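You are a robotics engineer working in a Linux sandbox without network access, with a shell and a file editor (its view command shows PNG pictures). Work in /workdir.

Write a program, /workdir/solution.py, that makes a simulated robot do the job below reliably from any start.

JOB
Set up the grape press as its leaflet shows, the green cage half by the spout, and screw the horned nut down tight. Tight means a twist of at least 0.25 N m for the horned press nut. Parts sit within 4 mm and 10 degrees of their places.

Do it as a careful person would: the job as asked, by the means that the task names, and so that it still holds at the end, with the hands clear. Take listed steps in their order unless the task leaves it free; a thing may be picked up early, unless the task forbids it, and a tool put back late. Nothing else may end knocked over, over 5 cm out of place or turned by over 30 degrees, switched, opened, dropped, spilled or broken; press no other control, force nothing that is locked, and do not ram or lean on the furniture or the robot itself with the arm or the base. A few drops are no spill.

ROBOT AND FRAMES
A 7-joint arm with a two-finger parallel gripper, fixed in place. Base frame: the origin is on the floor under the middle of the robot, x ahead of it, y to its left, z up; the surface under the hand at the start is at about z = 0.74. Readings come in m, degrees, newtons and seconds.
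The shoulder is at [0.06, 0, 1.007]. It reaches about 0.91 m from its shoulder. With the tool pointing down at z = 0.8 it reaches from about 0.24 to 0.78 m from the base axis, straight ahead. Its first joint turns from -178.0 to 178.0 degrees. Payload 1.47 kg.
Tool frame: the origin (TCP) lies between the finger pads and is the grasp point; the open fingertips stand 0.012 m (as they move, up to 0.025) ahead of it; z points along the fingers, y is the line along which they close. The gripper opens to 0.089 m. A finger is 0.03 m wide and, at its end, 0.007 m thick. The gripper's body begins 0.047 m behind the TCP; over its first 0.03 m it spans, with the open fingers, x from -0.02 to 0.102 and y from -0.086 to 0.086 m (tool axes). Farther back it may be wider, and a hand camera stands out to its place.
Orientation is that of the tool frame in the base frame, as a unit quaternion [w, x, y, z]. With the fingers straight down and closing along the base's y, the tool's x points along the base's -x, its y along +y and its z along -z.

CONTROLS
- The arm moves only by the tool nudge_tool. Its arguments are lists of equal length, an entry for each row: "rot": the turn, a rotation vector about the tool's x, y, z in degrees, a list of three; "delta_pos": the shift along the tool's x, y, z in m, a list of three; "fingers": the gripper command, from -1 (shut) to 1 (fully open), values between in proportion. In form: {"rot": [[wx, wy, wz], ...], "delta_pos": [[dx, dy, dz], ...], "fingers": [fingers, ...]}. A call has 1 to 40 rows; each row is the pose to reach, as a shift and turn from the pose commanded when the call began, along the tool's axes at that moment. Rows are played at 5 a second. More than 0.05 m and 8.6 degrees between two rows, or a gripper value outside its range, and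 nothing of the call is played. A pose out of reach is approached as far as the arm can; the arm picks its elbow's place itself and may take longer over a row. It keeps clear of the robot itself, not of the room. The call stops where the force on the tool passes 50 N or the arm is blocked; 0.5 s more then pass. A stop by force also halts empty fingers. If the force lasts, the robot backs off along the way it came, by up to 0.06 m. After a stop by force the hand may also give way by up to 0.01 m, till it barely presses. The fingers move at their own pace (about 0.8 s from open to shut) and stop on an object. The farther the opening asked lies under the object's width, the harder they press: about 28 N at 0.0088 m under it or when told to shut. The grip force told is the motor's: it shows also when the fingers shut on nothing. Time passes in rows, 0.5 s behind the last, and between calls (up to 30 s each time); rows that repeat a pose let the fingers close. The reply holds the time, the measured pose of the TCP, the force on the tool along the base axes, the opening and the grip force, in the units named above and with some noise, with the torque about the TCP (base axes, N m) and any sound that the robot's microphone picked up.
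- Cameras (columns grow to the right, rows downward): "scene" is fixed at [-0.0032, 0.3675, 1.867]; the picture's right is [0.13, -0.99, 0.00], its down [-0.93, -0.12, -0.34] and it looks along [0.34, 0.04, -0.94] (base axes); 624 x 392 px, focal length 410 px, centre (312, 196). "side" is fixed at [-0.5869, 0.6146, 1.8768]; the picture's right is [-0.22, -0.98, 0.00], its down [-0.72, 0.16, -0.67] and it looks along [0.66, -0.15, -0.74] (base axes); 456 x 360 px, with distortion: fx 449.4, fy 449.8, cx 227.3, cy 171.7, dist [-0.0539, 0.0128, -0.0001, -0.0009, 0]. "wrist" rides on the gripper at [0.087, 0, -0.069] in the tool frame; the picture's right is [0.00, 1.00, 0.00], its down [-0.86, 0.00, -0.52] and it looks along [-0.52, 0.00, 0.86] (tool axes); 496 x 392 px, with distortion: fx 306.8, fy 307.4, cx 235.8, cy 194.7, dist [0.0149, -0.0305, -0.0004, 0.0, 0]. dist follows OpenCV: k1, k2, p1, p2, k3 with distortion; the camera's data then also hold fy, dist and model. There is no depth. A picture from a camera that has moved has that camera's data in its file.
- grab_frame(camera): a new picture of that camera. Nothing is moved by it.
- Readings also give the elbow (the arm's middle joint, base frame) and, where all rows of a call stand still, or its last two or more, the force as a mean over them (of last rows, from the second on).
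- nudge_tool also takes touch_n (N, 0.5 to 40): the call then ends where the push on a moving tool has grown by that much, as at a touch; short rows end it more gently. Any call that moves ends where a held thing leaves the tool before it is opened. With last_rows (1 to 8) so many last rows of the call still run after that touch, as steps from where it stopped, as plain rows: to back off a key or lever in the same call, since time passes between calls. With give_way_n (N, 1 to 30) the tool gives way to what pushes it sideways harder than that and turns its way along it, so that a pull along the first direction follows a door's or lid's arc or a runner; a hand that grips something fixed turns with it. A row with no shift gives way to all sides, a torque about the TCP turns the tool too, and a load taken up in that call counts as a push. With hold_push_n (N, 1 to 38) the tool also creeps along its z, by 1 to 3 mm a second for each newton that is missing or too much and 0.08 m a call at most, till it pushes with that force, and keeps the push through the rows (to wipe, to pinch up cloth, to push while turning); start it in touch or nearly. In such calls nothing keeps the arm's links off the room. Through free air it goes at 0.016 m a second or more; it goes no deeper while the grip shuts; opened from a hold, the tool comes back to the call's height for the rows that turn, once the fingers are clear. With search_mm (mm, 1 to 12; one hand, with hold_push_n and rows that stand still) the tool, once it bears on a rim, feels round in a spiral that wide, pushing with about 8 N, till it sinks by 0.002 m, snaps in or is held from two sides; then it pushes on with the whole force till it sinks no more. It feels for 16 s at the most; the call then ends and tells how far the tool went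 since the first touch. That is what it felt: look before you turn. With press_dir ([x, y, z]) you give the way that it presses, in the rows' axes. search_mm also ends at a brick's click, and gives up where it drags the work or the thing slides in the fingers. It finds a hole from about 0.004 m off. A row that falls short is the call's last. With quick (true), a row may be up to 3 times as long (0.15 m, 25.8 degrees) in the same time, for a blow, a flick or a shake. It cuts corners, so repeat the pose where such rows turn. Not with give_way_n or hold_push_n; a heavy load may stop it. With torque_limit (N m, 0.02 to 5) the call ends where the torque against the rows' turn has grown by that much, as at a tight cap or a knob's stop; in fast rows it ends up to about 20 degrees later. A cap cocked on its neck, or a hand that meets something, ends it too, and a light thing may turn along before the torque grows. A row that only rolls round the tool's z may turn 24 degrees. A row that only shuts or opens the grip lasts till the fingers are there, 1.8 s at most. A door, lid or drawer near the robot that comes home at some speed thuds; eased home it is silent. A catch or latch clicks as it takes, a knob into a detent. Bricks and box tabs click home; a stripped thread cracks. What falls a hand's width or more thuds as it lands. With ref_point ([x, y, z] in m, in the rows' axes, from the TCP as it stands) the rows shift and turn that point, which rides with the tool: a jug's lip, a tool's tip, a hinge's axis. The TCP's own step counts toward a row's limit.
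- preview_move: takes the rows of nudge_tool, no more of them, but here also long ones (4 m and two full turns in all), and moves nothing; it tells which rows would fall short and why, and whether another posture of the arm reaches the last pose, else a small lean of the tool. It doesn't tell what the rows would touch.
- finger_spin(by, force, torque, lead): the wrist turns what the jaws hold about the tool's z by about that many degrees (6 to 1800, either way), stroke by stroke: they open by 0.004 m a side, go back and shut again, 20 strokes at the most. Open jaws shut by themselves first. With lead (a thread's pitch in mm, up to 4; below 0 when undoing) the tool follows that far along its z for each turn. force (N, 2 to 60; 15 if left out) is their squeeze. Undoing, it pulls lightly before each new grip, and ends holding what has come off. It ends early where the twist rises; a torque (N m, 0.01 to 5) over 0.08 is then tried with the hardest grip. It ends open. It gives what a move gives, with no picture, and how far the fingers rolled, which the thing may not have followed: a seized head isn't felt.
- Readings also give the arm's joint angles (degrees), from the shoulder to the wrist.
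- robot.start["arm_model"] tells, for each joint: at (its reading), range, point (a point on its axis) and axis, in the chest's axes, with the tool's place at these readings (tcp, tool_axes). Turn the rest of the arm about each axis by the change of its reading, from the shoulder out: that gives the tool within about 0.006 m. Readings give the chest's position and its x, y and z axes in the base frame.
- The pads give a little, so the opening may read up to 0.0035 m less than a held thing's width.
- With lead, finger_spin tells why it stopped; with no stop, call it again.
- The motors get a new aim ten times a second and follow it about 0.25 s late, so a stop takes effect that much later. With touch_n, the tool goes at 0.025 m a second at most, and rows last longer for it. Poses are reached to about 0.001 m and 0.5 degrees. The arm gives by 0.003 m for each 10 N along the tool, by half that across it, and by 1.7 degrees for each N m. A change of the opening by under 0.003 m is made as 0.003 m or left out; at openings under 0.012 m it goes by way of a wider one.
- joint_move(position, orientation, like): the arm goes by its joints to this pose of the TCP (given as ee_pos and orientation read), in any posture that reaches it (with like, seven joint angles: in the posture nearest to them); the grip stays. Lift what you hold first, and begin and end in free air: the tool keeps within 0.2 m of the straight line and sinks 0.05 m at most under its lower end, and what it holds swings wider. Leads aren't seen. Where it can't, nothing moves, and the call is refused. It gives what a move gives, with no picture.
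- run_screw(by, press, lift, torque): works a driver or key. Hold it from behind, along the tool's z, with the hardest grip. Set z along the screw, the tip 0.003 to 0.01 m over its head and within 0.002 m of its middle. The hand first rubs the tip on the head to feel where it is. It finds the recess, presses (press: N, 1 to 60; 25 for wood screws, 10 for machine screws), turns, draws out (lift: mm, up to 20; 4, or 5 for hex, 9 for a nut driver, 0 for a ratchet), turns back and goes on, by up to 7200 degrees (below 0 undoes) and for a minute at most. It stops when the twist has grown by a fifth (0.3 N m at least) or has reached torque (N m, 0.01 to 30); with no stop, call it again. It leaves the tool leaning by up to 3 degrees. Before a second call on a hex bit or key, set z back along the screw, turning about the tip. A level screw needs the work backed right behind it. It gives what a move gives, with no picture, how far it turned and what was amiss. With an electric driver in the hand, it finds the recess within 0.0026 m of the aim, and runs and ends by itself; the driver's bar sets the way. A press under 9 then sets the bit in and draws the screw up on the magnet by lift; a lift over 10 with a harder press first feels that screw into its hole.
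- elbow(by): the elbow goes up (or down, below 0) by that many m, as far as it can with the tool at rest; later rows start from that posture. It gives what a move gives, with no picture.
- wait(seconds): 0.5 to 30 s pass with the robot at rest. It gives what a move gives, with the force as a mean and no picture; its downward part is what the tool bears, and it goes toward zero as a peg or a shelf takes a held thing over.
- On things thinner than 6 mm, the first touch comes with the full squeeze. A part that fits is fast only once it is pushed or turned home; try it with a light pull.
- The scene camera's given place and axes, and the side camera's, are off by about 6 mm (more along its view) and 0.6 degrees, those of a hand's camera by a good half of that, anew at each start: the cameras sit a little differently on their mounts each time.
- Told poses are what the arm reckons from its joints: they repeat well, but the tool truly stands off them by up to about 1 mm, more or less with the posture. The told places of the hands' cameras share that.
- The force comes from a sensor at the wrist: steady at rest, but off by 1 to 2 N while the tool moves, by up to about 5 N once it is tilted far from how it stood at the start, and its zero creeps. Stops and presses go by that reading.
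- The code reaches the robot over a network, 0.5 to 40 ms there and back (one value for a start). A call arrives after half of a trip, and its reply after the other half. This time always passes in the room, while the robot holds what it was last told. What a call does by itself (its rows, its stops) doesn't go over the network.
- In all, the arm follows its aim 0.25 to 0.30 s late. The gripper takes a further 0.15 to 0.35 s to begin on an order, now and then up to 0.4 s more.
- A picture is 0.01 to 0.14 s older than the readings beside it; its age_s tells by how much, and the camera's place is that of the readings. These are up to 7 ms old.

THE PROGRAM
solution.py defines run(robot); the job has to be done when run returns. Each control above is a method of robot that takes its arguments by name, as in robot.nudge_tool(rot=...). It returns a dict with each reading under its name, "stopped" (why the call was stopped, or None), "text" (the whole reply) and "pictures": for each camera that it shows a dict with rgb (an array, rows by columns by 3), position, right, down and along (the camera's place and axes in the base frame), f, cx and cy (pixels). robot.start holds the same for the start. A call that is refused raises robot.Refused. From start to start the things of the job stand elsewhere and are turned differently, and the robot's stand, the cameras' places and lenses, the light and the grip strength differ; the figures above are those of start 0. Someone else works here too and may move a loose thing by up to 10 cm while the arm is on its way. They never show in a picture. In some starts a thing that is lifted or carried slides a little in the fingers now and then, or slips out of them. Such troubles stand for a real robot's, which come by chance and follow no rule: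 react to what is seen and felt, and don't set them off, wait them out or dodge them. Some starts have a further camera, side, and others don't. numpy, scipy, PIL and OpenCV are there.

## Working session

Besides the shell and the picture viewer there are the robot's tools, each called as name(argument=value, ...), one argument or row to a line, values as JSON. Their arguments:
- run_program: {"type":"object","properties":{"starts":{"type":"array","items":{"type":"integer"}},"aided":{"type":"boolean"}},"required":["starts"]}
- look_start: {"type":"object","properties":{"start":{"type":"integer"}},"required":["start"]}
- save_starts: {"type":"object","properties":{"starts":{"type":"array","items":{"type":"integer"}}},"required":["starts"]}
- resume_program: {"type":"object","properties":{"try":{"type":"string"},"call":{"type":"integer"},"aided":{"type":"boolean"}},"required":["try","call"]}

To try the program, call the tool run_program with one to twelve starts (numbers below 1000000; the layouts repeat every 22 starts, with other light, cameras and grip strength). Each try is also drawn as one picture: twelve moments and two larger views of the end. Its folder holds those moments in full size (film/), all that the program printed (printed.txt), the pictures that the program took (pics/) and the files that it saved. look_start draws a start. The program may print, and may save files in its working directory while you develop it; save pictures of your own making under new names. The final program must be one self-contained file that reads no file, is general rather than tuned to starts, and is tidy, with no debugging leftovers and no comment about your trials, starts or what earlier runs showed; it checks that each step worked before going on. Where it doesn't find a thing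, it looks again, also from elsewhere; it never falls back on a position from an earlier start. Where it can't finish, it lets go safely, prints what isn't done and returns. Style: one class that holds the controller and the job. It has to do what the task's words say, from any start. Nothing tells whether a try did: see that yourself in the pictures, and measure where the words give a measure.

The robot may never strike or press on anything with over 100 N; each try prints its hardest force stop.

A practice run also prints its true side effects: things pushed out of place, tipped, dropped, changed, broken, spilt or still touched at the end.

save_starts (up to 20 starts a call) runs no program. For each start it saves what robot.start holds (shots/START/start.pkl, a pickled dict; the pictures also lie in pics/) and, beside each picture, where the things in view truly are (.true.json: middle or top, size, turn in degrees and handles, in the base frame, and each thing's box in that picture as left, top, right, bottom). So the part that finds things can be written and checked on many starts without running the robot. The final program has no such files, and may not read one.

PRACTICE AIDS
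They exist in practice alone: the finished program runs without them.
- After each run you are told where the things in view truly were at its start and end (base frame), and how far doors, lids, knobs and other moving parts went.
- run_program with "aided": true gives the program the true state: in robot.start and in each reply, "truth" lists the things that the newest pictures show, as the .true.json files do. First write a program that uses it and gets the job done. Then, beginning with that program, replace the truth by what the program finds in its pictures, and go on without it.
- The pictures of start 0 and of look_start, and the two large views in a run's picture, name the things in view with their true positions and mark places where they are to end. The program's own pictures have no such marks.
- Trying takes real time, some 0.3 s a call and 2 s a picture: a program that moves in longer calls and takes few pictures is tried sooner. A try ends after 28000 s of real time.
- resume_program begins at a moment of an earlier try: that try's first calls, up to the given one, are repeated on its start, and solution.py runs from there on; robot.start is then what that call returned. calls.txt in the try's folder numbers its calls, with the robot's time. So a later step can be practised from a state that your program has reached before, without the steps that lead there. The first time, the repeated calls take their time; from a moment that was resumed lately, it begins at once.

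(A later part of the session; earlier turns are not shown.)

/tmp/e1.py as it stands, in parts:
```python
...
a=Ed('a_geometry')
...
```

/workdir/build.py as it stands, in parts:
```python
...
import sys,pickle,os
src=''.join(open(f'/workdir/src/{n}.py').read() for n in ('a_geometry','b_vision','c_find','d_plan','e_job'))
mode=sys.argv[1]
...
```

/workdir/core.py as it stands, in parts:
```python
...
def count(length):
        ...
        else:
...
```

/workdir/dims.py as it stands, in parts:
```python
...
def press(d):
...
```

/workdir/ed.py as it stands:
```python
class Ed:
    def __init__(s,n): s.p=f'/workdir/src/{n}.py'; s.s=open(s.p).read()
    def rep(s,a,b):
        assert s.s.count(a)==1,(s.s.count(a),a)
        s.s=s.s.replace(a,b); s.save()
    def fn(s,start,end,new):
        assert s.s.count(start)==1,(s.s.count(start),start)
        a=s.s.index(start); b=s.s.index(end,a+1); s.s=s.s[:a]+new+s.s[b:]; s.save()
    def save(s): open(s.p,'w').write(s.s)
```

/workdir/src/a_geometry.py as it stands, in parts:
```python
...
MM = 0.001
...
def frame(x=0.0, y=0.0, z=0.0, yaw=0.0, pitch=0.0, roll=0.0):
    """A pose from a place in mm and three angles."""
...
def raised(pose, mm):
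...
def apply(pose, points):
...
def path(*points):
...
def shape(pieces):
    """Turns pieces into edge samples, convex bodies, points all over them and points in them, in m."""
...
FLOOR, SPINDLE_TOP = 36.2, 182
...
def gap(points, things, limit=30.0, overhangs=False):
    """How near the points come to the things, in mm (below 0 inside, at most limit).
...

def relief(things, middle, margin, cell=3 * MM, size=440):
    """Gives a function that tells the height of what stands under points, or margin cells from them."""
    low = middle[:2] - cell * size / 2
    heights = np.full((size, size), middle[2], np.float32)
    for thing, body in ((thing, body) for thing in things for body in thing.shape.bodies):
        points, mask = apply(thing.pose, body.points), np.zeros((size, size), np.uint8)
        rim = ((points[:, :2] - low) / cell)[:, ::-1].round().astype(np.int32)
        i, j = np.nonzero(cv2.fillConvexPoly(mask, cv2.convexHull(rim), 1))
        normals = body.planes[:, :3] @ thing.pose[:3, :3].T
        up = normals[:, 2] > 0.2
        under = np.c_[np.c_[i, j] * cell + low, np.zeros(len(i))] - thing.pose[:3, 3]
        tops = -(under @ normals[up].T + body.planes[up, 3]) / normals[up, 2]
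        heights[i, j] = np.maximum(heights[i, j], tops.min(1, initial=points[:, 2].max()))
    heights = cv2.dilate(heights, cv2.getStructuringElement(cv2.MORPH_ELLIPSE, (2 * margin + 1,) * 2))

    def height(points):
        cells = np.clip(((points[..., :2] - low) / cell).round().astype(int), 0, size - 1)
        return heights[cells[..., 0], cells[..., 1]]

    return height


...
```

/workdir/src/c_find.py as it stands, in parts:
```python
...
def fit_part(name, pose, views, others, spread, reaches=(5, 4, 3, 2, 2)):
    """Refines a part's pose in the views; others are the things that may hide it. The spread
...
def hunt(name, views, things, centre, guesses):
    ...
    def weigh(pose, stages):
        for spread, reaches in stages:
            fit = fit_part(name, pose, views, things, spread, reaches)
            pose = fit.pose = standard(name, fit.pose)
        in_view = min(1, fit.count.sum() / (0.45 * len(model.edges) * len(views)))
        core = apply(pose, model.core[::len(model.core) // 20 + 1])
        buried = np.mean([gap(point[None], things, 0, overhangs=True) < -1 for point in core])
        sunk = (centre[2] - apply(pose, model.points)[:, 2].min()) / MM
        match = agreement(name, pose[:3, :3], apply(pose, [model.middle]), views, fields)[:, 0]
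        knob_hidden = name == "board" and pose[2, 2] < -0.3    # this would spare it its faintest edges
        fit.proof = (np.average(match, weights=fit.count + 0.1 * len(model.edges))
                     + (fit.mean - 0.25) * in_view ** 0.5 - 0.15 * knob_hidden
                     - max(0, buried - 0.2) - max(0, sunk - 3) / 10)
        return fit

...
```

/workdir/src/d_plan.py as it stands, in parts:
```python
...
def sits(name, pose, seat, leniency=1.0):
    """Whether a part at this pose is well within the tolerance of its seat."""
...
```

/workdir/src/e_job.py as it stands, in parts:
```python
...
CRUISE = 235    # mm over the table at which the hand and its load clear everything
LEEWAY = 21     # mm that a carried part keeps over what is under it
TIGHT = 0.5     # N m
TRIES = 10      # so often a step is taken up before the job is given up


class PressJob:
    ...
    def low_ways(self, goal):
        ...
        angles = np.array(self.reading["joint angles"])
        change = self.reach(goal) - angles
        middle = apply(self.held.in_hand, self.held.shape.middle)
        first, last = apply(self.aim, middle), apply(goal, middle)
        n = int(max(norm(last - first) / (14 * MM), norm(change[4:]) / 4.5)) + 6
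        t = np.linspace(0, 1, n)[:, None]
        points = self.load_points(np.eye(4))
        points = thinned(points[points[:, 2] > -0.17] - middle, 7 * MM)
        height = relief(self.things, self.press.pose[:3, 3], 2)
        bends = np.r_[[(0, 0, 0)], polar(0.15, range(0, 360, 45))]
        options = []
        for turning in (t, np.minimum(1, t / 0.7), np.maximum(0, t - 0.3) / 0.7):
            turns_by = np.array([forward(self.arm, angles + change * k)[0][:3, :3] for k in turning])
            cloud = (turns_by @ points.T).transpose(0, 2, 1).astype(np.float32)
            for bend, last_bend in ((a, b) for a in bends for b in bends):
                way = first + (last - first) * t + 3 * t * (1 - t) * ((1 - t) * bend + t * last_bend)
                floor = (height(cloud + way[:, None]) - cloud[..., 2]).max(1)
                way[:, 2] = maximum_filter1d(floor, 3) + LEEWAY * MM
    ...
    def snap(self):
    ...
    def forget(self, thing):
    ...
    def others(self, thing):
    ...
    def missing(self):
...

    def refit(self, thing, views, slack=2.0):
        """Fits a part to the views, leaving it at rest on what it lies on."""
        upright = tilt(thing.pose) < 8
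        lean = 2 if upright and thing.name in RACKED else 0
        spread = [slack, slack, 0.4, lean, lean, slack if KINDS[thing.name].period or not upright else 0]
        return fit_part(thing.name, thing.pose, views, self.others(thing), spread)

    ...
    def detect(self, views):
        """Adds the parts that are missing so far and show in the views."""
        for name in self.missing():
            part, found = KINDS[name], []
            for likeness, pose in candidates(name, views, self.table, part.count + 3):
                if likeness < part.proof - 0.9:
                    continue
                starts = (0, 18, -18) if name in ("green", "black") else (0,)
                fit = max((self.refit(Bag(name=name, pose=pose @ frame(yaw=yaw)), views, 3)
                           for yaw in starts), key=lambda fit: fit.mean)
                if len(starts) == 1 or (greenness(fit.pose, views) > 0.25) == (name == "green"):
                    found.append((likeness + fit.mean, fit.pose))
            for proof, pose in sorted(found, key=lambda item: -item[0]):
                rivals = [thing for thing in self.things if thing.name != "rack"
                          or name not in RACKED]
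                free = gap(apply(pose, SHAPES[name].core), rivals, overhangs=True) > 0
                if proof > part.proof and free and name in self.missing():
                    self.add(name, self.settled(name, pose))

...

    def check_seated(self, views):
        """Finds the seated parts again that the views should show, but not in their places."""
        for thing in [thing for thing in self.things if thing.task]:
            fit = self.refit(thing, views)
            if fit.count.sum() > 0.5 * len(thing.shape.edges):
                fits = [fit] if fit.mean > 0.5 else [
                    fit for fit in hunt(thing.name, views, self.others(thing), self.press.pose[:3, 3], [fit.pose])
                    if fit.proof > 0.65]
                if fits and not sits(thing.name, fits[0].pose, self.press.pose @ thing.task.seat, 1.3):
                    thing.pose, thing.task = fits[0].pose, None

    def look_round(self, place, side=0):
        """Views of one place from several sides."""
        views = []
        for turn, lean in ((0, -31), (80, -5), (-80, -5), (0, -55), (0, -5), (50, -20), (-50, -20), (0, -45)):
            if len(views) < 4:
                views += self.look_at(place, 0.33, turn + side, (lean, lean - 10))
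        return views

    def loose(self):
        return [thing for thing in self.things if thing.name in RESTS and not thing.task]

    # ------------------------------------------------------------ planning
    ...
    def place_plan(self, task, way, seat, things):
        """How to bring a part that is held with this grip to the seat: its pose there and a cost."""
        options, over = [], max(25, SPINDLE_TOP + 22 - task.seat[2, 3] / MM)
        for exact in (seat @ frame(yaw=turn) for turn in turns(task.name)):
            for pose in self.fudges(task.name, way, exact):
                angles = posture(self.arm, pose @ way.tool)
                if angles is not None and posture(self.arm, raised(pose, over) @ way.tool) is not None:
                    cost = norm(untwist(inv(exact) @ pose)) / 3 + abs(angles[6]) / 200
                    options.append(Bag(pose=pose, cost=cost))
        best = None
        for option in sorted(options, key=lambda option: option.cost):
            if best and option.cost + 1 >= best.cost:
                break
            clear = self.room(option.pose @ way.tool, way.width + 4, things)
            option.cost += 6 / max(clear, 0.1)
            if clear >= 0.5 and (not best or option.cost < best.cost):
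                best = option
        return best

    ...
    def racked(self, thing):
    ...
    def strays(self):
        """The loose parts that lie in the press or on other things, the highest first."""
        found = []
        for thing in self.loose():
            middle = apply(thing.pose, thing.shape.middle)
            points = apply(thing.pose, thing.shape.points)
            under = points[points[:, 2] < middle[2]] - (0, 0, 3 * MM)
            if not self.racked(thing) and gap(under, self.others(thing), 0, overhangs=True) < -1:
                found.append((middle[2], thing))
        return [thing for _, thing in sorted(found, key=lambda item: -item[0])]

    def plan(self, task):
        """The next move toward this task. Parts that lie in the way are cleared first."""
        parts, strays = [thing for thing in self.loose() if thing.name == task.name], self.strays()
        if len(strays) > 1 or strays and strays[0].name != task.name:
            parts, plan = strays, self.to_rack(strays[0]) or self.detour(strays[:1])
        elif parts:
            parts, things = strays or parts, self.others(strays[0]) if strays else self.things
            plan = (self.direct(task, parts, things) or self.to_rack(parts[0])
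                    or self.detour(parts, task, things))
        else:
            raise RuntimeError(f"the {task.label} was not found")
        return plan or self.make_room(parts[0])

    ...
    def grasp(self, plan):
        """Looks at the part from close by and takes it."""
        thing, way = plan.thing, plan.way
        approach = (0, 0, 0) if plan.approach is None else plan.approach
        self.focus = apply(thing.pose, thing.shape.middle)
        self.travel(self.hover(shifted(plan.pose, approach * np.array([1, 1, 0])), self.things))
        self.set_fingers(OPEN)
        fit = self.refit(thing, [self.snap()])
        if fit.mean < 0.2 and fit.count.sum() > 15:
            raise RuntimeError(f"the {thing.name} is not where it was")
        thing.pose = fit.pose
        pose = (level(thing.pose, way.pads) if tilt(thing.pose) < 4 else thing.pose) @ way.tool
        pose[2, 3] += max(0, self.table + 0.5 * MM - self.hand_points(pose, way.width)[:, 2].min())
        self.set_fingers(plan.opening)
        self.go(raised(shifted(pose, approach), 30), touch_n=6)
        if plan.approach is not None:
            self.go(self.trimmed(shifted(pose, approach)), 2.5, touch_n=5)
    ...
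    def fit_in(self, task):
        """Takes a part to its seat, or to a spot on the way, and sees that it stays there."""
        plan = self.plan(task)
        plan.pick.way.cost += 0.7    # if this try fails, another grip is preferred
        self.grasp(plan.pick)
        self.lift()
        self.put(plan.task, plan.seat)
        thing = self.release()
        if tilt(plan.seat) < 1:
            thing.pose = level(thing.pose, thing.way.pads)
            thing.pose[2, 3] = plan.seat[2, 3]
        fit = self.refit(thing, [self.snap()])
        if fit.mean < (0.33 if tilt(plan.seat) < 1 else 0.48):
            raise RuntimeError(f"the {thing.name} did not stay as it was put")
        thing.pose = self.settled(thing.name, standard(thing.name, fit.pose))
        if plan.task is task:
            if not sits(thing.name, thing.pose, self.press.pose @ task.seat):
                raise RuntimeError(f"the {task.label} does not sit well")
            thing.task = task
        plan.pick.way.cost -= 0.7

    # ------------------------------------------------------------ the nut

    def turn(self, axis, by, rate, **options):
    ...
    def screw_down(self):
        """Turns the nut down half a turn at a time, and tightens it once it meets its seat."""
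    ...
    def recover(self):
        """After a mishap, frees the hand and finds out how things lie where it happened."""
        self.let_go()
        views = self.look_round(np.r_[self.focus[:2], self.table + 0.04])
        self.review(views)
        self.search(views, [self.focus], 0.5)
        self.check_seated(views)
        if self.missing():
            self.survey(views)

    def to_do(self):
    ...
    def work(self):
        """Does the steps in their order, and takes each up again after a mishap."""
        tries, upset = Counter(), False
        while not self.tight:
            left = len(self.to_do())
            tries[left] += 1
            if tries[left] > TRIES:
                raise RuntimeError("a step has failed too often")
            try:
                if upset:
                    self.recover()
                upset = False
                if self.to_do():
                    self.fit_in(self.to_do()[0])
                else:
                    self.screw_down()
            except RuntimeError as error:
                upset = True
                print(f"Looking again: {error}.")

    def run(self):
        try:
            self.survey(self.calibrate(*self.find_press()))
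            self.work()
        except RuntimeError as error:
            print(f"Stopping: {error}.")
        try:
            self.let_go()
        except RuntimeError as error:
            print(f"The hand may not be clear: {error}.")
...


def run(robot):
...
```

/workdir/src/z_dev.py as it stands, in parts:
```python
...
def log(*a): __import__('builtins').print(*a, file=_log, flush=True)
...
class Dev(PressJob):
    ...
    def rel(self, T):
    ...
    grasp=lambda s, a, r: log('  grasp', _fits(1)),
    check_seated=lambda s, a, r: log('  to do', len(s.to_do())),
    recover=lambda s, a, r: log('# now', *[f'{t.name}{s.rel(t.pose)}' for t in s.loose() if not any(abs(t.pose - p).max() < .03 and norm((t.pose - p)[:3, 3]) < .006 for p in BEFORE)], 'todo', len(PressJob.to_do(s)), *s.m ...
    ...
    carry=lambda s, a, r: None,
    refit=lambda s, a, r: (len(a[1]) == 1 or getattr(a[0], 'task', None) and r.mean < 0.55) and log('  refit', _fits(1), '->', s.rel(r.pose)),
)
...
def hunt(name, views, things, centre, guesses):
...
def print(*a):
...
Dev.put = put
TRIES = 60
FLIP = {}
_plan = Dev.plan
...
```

```bash
cd /workdir && cat >> /tmp/r.py <<'E'
print('====')
for name in sorted({r['name'] for r in R}):
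    S=sorted([r for r in R if r['name']==name and r['count']>50],key=lambda r:r['mean'])[:5]
    print(name,[(r['run'][-2:],r['k'],round(r['mean'],2),int(r['count'])) for r in S])
E
python3 /tmp/r.py | sed -n '/====/,$p'; cat > /tmp/e8.py <<'E'
import sys; sys.path.insert(0,'/workdir')
from ed import Ed
e=Ed('c_find')
e.rep('''        knob_hidden = name == "board" and pose[2, 2] < -0.3    # this would spare it its faintest edges
''','''        spared = dict(board=0.15, plate=0.35).get(name, 0) * (pose[2, 2] < -0.3)    # its faintest edges
''')
e.rep('''in_view ** 0.5 - 0.15 * knob_hidden''','''in_view ** 0.5 - spared''')
e=Ed('e_job')
e.rep('''LEEWAY = 21     # mm that a carried part keeps over what is under it
TIGHT = 0.5     # N m
TRIES = 10      # so often a step is taken up before the job is given up
''','''LEEWAY = 21     # mm that a carried part keeps over the table
SAG = 11        # mm more that it keeps over things, in case it slides down in the fingers
TIGHT = 0.5     # N m
TRIES = 8       # so often a step may fail before the job is given up
MOVES = 70      # so many moves the whole job may take
''')
e.rep('''        height = relief(self.things, self.press.pose[:3, 3], 2)
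''','''        taller = [Bag(shape=thing.shape, pose=raised(thing.pose, SAG)) for thing in self.things]
        height = relief(taller, self.press.pose[:3, 3], 2)
''')
e.rep('''max(25, SPINDLE_TOP + 22 - task.seat[2, 3] / MM)''','''SPINDLE_TOP + LEEWAY + SAG - task.seat[2, 3] / MM''')
e.rep('''    def refit(self, thing, views, slack=2.0):
        """Fits a part to the views, leaving it at rest on what it lies on."""''','''    def refit(self, thing, views, slack=2.0, nudge=(0, 0, 0, 0)):
        """Fits a part to the views, leaving it at rest on what it lies on. The fit starts from its
        known pose, moved by the nudge."""''')
e.rep('''        return fit_part(thing.name, thing.pose, views, self.others(thing), spread)''','''        return fit_part(thing.name, thing.pose @ frame(*nudge), views, self.others(thing), spread)''')
e.rep('''                fit = max((self.refit(Bag(name=name, pose=pose @ frame(yaw=yaw)), views, 3)
                           for yaw in starts), key=lambda fit: fit.mean)''','''                fit = max((self.refit(Bag(name=name, pose=pose), views, 3, (0, 0, 0, yaw)) for yaw in starts),
                          key=lambda fit: fit.mean)''')
e.fn('''    def check_seated(self, views):''','''    def look_round(''','''    def check_seated(self, views):
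        """Takes the seated parts for loose again that show out of their places, and with them all
        that lies on them. Gives the parts that should show in the views, but don't."""
        least, moved, unseen = 50 * len(views) ** 0.5, [], []
        for thing in sorted((thing for thing in self.things if thing.task), key=lambda thing: thing.pose[2, 3]):
            fit = self.refit(thing, views)
            if fit.count.sum() > least and fit.mean < 0.5:
                nudged = [self.refit(thing, views, 3, (*by, yaw))
                          for by in polar(6, range(0, 360, 60)) for yaw in (0, 8, -8)]
                fallen = hunt(thing.name, views, self.others(thing), self.press.pose[:3, 3], [fit.pose])
                fit = max(fit, fit, *(f for f in nudged if f.count.sum() > least and f.mean > fit.mean + 0.25),
                          *(f for f in fallen if f.proof > 0.65), key=lambda fit: fit.mean)
            shows = fit.count.sum() > least and fit.mean > 0.5
            if (shows and not sits(thing.name, fit.pose, self.press.pose @ thing.task.seat, 1.15)
                    or rests_on(thing, moved)):
                thing.pose, thing.task = fit.pose if shows else thing.pose, None
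                moved.append(thing)
            elif fit.count.sum() > 1.4 * least and fit.mean < 0.2:
                unseen.append(thing)
        return unseen

''')
e.rep('''fit = max(fit, fit, *(f for f in nudged if f.count.sum() > least and f.mean > fit.mean + 0.25),
                          *(f for f in fallen if f.proof > 0.65), key=lambda fit: fit.mean)''','''rivals = [f for f in nudged if f.count.sum() > least and f.mean > fit.mean + 0.25]
                fit = max([fit, *rivals, *(f for f in fallen if f.proof > 0.65)], key=lambda fit: fit.mean)''')
e.fn('''        found = []
        for thing in self.loose():
            middle = apply(thing.pose, thing.shape.middle)''','''    def plan(self''','''        found = [thing for thing in self.loose()
                 if not self.racked(thing) and rests_on(thing, self.others(thing))]
        return sorted(found, key=lambda thing: -apply(thing.pose, thing.shape.middle)[2])

''')
e.rep('''        fit = self.refit(thing, [self.snap()])
        if fit.mean < (0.33''','''        views = [self.snap()]
        fit = self.refit(thing, views)
        if fit.mean < (0.33''')
e.rep('''        plan.pick.way.cost -= 0.7
''','''        plan.pick.way.cost -= 0.7
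        if self.to_do() and self.check_seated(views):
            raise RuntimeError("a seated part does not show in its place")
''')
e.rep('''        self.check_seated(views)
        if self.missing():''','''        for thing in self.check_seated(views) if self.to_do() else ():
            self.forget(thing)
        if self.missing():''')
e.fn('''        tries, upset = Counter(), False''','''    def run(self)''','''        mishaps, upset = Counter(), False
        for _ in range(MOVES):
            try:
                if upset:
                    self.recover()
                upset = False
                if not self.to_do():
                    return self.screw_down()
                self.fit_in(self.to_do()[0])
            except RuntimeError as error:
                upset = True
                mishaps[len(self.to_do())] += 1
                if max(mishaps.values()) >= TRIES:
                    raise
                print(f"Looking again: {error}.")
        raise RuntimeError("the job takes too many moves")

''')
e=Ed('a_geometry')
e.rep('''def relief(things''','''def rests_on(thing, others):
    points = apply(thing.pose, thing.shape.points)
    under = points[points[:, 2] < apply(thing.pose, thing.shape.middle)[2]] - (0, 0, 3 * MM)
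    return gap(under, others, 0, overhangs=True) < -1


def relief(things''')
e=Ed('z_dev')
e.rep('TRIES = 60\n','TRIES = 60; MOVES = 200\n')
e.rep('''check_seated=lambda s, a, r: log('  to do', len(s.to_do())),''','''check_seated=lambda s, a, r: (r or s.strays()) and log('# check', len(a[0]), 'unseen', *[t.name for t in r], 'strays', *[t.name + s.rel(t.pose) for t in s.strays()]),''')
e.rep('''(len(a[1]) == 1 or getattr(a[0], 'task', None) and r.mean < 0.55) and''','''len(a) == 2 and (r.mean < 0.4 and r.count.sum() > 50 if getattr(a[0], 'task', None) else len(a[1]) == 1) and''')
E
python3 /tmp/e8.py; python3 build.py resume 042_start49 6 11
```

```text
('3', 'board', 3) [145. 152. 158.]; ('4', 'board', 3) [107. 111. 134.]; ('5', 'block', 4) [107. 108. 109.]; ('5', 'board', 3) [ 84.  89. 118.]; ('6', 'block', 4) [70. 74. 92.]; ('6', 'board', 3) [ 95. 116. 124.]; ('7', 'block', 4) [38. 40. 65.]; ('7', 'block', 6) [112. 115. 118.]; ('7', 'board', 3) [ 88. 102. 105.]; ('8', 'block', 4) [41. 48. 54.]; ('8', 'block', 6) [85. 87. 97.]; ('8', 'board', 3) [29. 34. 71.]; ('9', 'block', 4) [ 3. 46. 48.]; ('9', 'block', 6) [49. 50. 56.]; ('9', 'block', 8) [ 86. 119. 122.]; ('9', 'board', 3) [23. 26. 46.]; ('10', 'block', 4) [ 0. 32. 41.]; ('10', 'block', 6) [ 0. 53. 57.]; ('10', 'block', 8) [  0. 121. 124.]; ('10', 'board', 3) [ 0. 12. 28.]; ('11', 'block', 4) [37. 40. 41.]; ('11', 'block', 6) [54. 56. 61.]; ('11', 'block', 8) [121. 124. 132.]; ('11', 'board', 3) [21. 23. 38.]; ====
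black [('47', '14', 0.45, 116), ('47', '14', 0.49, 118), ('49', '12', 0.5, 175), ('50', '11', 0.54, 219), ('51', '11', 0.55, 191)]
block [('49', '8', 0.14, 58), ('49', '14', 0.17, 54), ('49', '9', 0.18, 53), ('49', '6', 0.18, 76), ('49', '11', 0.28, 63)]
board [('49', '14', 0.25, 69), ('44', '15', 0.27, 116), ('49', '16', 0.28, 115), ('47', '16', 0.3, 113), ('54', '16', 0.32, 139)]
green [('47', '14', 0.5, 397), ('47', '14', 0.5, 411), ('49', '12', 0.55, 200), ('44', '13', 0.63, 395), ('44', '12', 0.64, 395)]
pin []
plate [('49', '16', 0.61, 138), ('44', '15', 0.65, 162), ('44', '16', 0.68, 129), ('47', '15', 0.71, 165), ('42', '15', 0.72, 156)]
ring []
sleeve [('50', '3', 0.48, 62), ('45', '9', 0.48, 63), ('54', '6', 0.54, 59), ('49', '3', 0.57, 63), ('46', '3', 0.57, 61)]
strainer [('51', '3', 0.41, 80), ('45', '11', 0.45, 75), ('45', '3', 0.49, 80), ('49', '3', 0.5, 71), ('50', '3', 0.53, 60)]
resume at call 256
built resume 2094
```

```bash
cd /workdir && ls && wc -l src/*.py && cat build.py
```

```text
D7.npy
ba.py
build.py
core.py
delta7.npy
dims.py
dims2.py
dims3.py
dims4.py
ed.py
exp.py
explore_hand.py
geo.py
hand.py
hb.py
leaf.py
lg.sh
lib_explore.py
m7.py
mos.py
off.py
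pb.py
pics
runs
sheet.py
shots
sm.py
solution.py
src
src_bak1
src_bak2
src_bak3
src_bak4
src_bak5
src_bak6
st.py
start0
t1.py
t10.py
t11.py
t12.py
t13.py
t14.py
t15.py
t16.py
t17.py
t18.py
t19.py
t2.py
t20.py
t21.py
t22.py
t23.py
t24.py
t3.py
t4.py
t5.py
t6.py
t7.py
t8.py
t9.py
v
x1.py
x2.py
x3.py
x4.py
x5.py
   411 src/a_geometry.py
   133 src/b_vision.py
   303 src/c_find.py
   140 src/d_plan.py
   883 src/e_job.py
    89 src/t_survey.py
   219 src/z_dev.py
  2178 total
"""build.py final | dev [last] | resume RUN first [last]"""
import sys,pickle,os
src=''.join(open(f'/workdir/src/{n}.py').read() for n in ('a_geometry','b_vision','c_find','d_plan','e_job'))
mode=sys.argv[1]
if mode!='final':
    a=sys.argv[2:]; blob=None; first=0
    if mode=='resume':
        blob=open(f'/workdir/runs/{a[0]}/state{a[1]}.pk','rb').read(); a=a[2:]
        print('resume at call',pickle.loads(blob)['n_calls'])
    src+=open('/workdir/src/z_dev.py').read()+f'\nRESUME={blob!r}\nFIRST={first}\nLAST={int(a[0]) if a else 99}\n'
    if os.environ.get('CHAOS'): src+='CHAOS='+os.environ['CHAOS']+'\nMISHAPS=len(CHAOS)+5\n'
    if os.environ.get('FLIP'): src+='FLIP='+os.environ['FLIP']+'\n'
    if os.environ.get('SALT'): src+='SALT='+os.environ['SALT']+'\nMISHAPS=40\n'
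open('/workdir/solution.py','w').write(src)
compile(src,'solution.py','exec'); print('built',mode,len(src.split('\n')))
```

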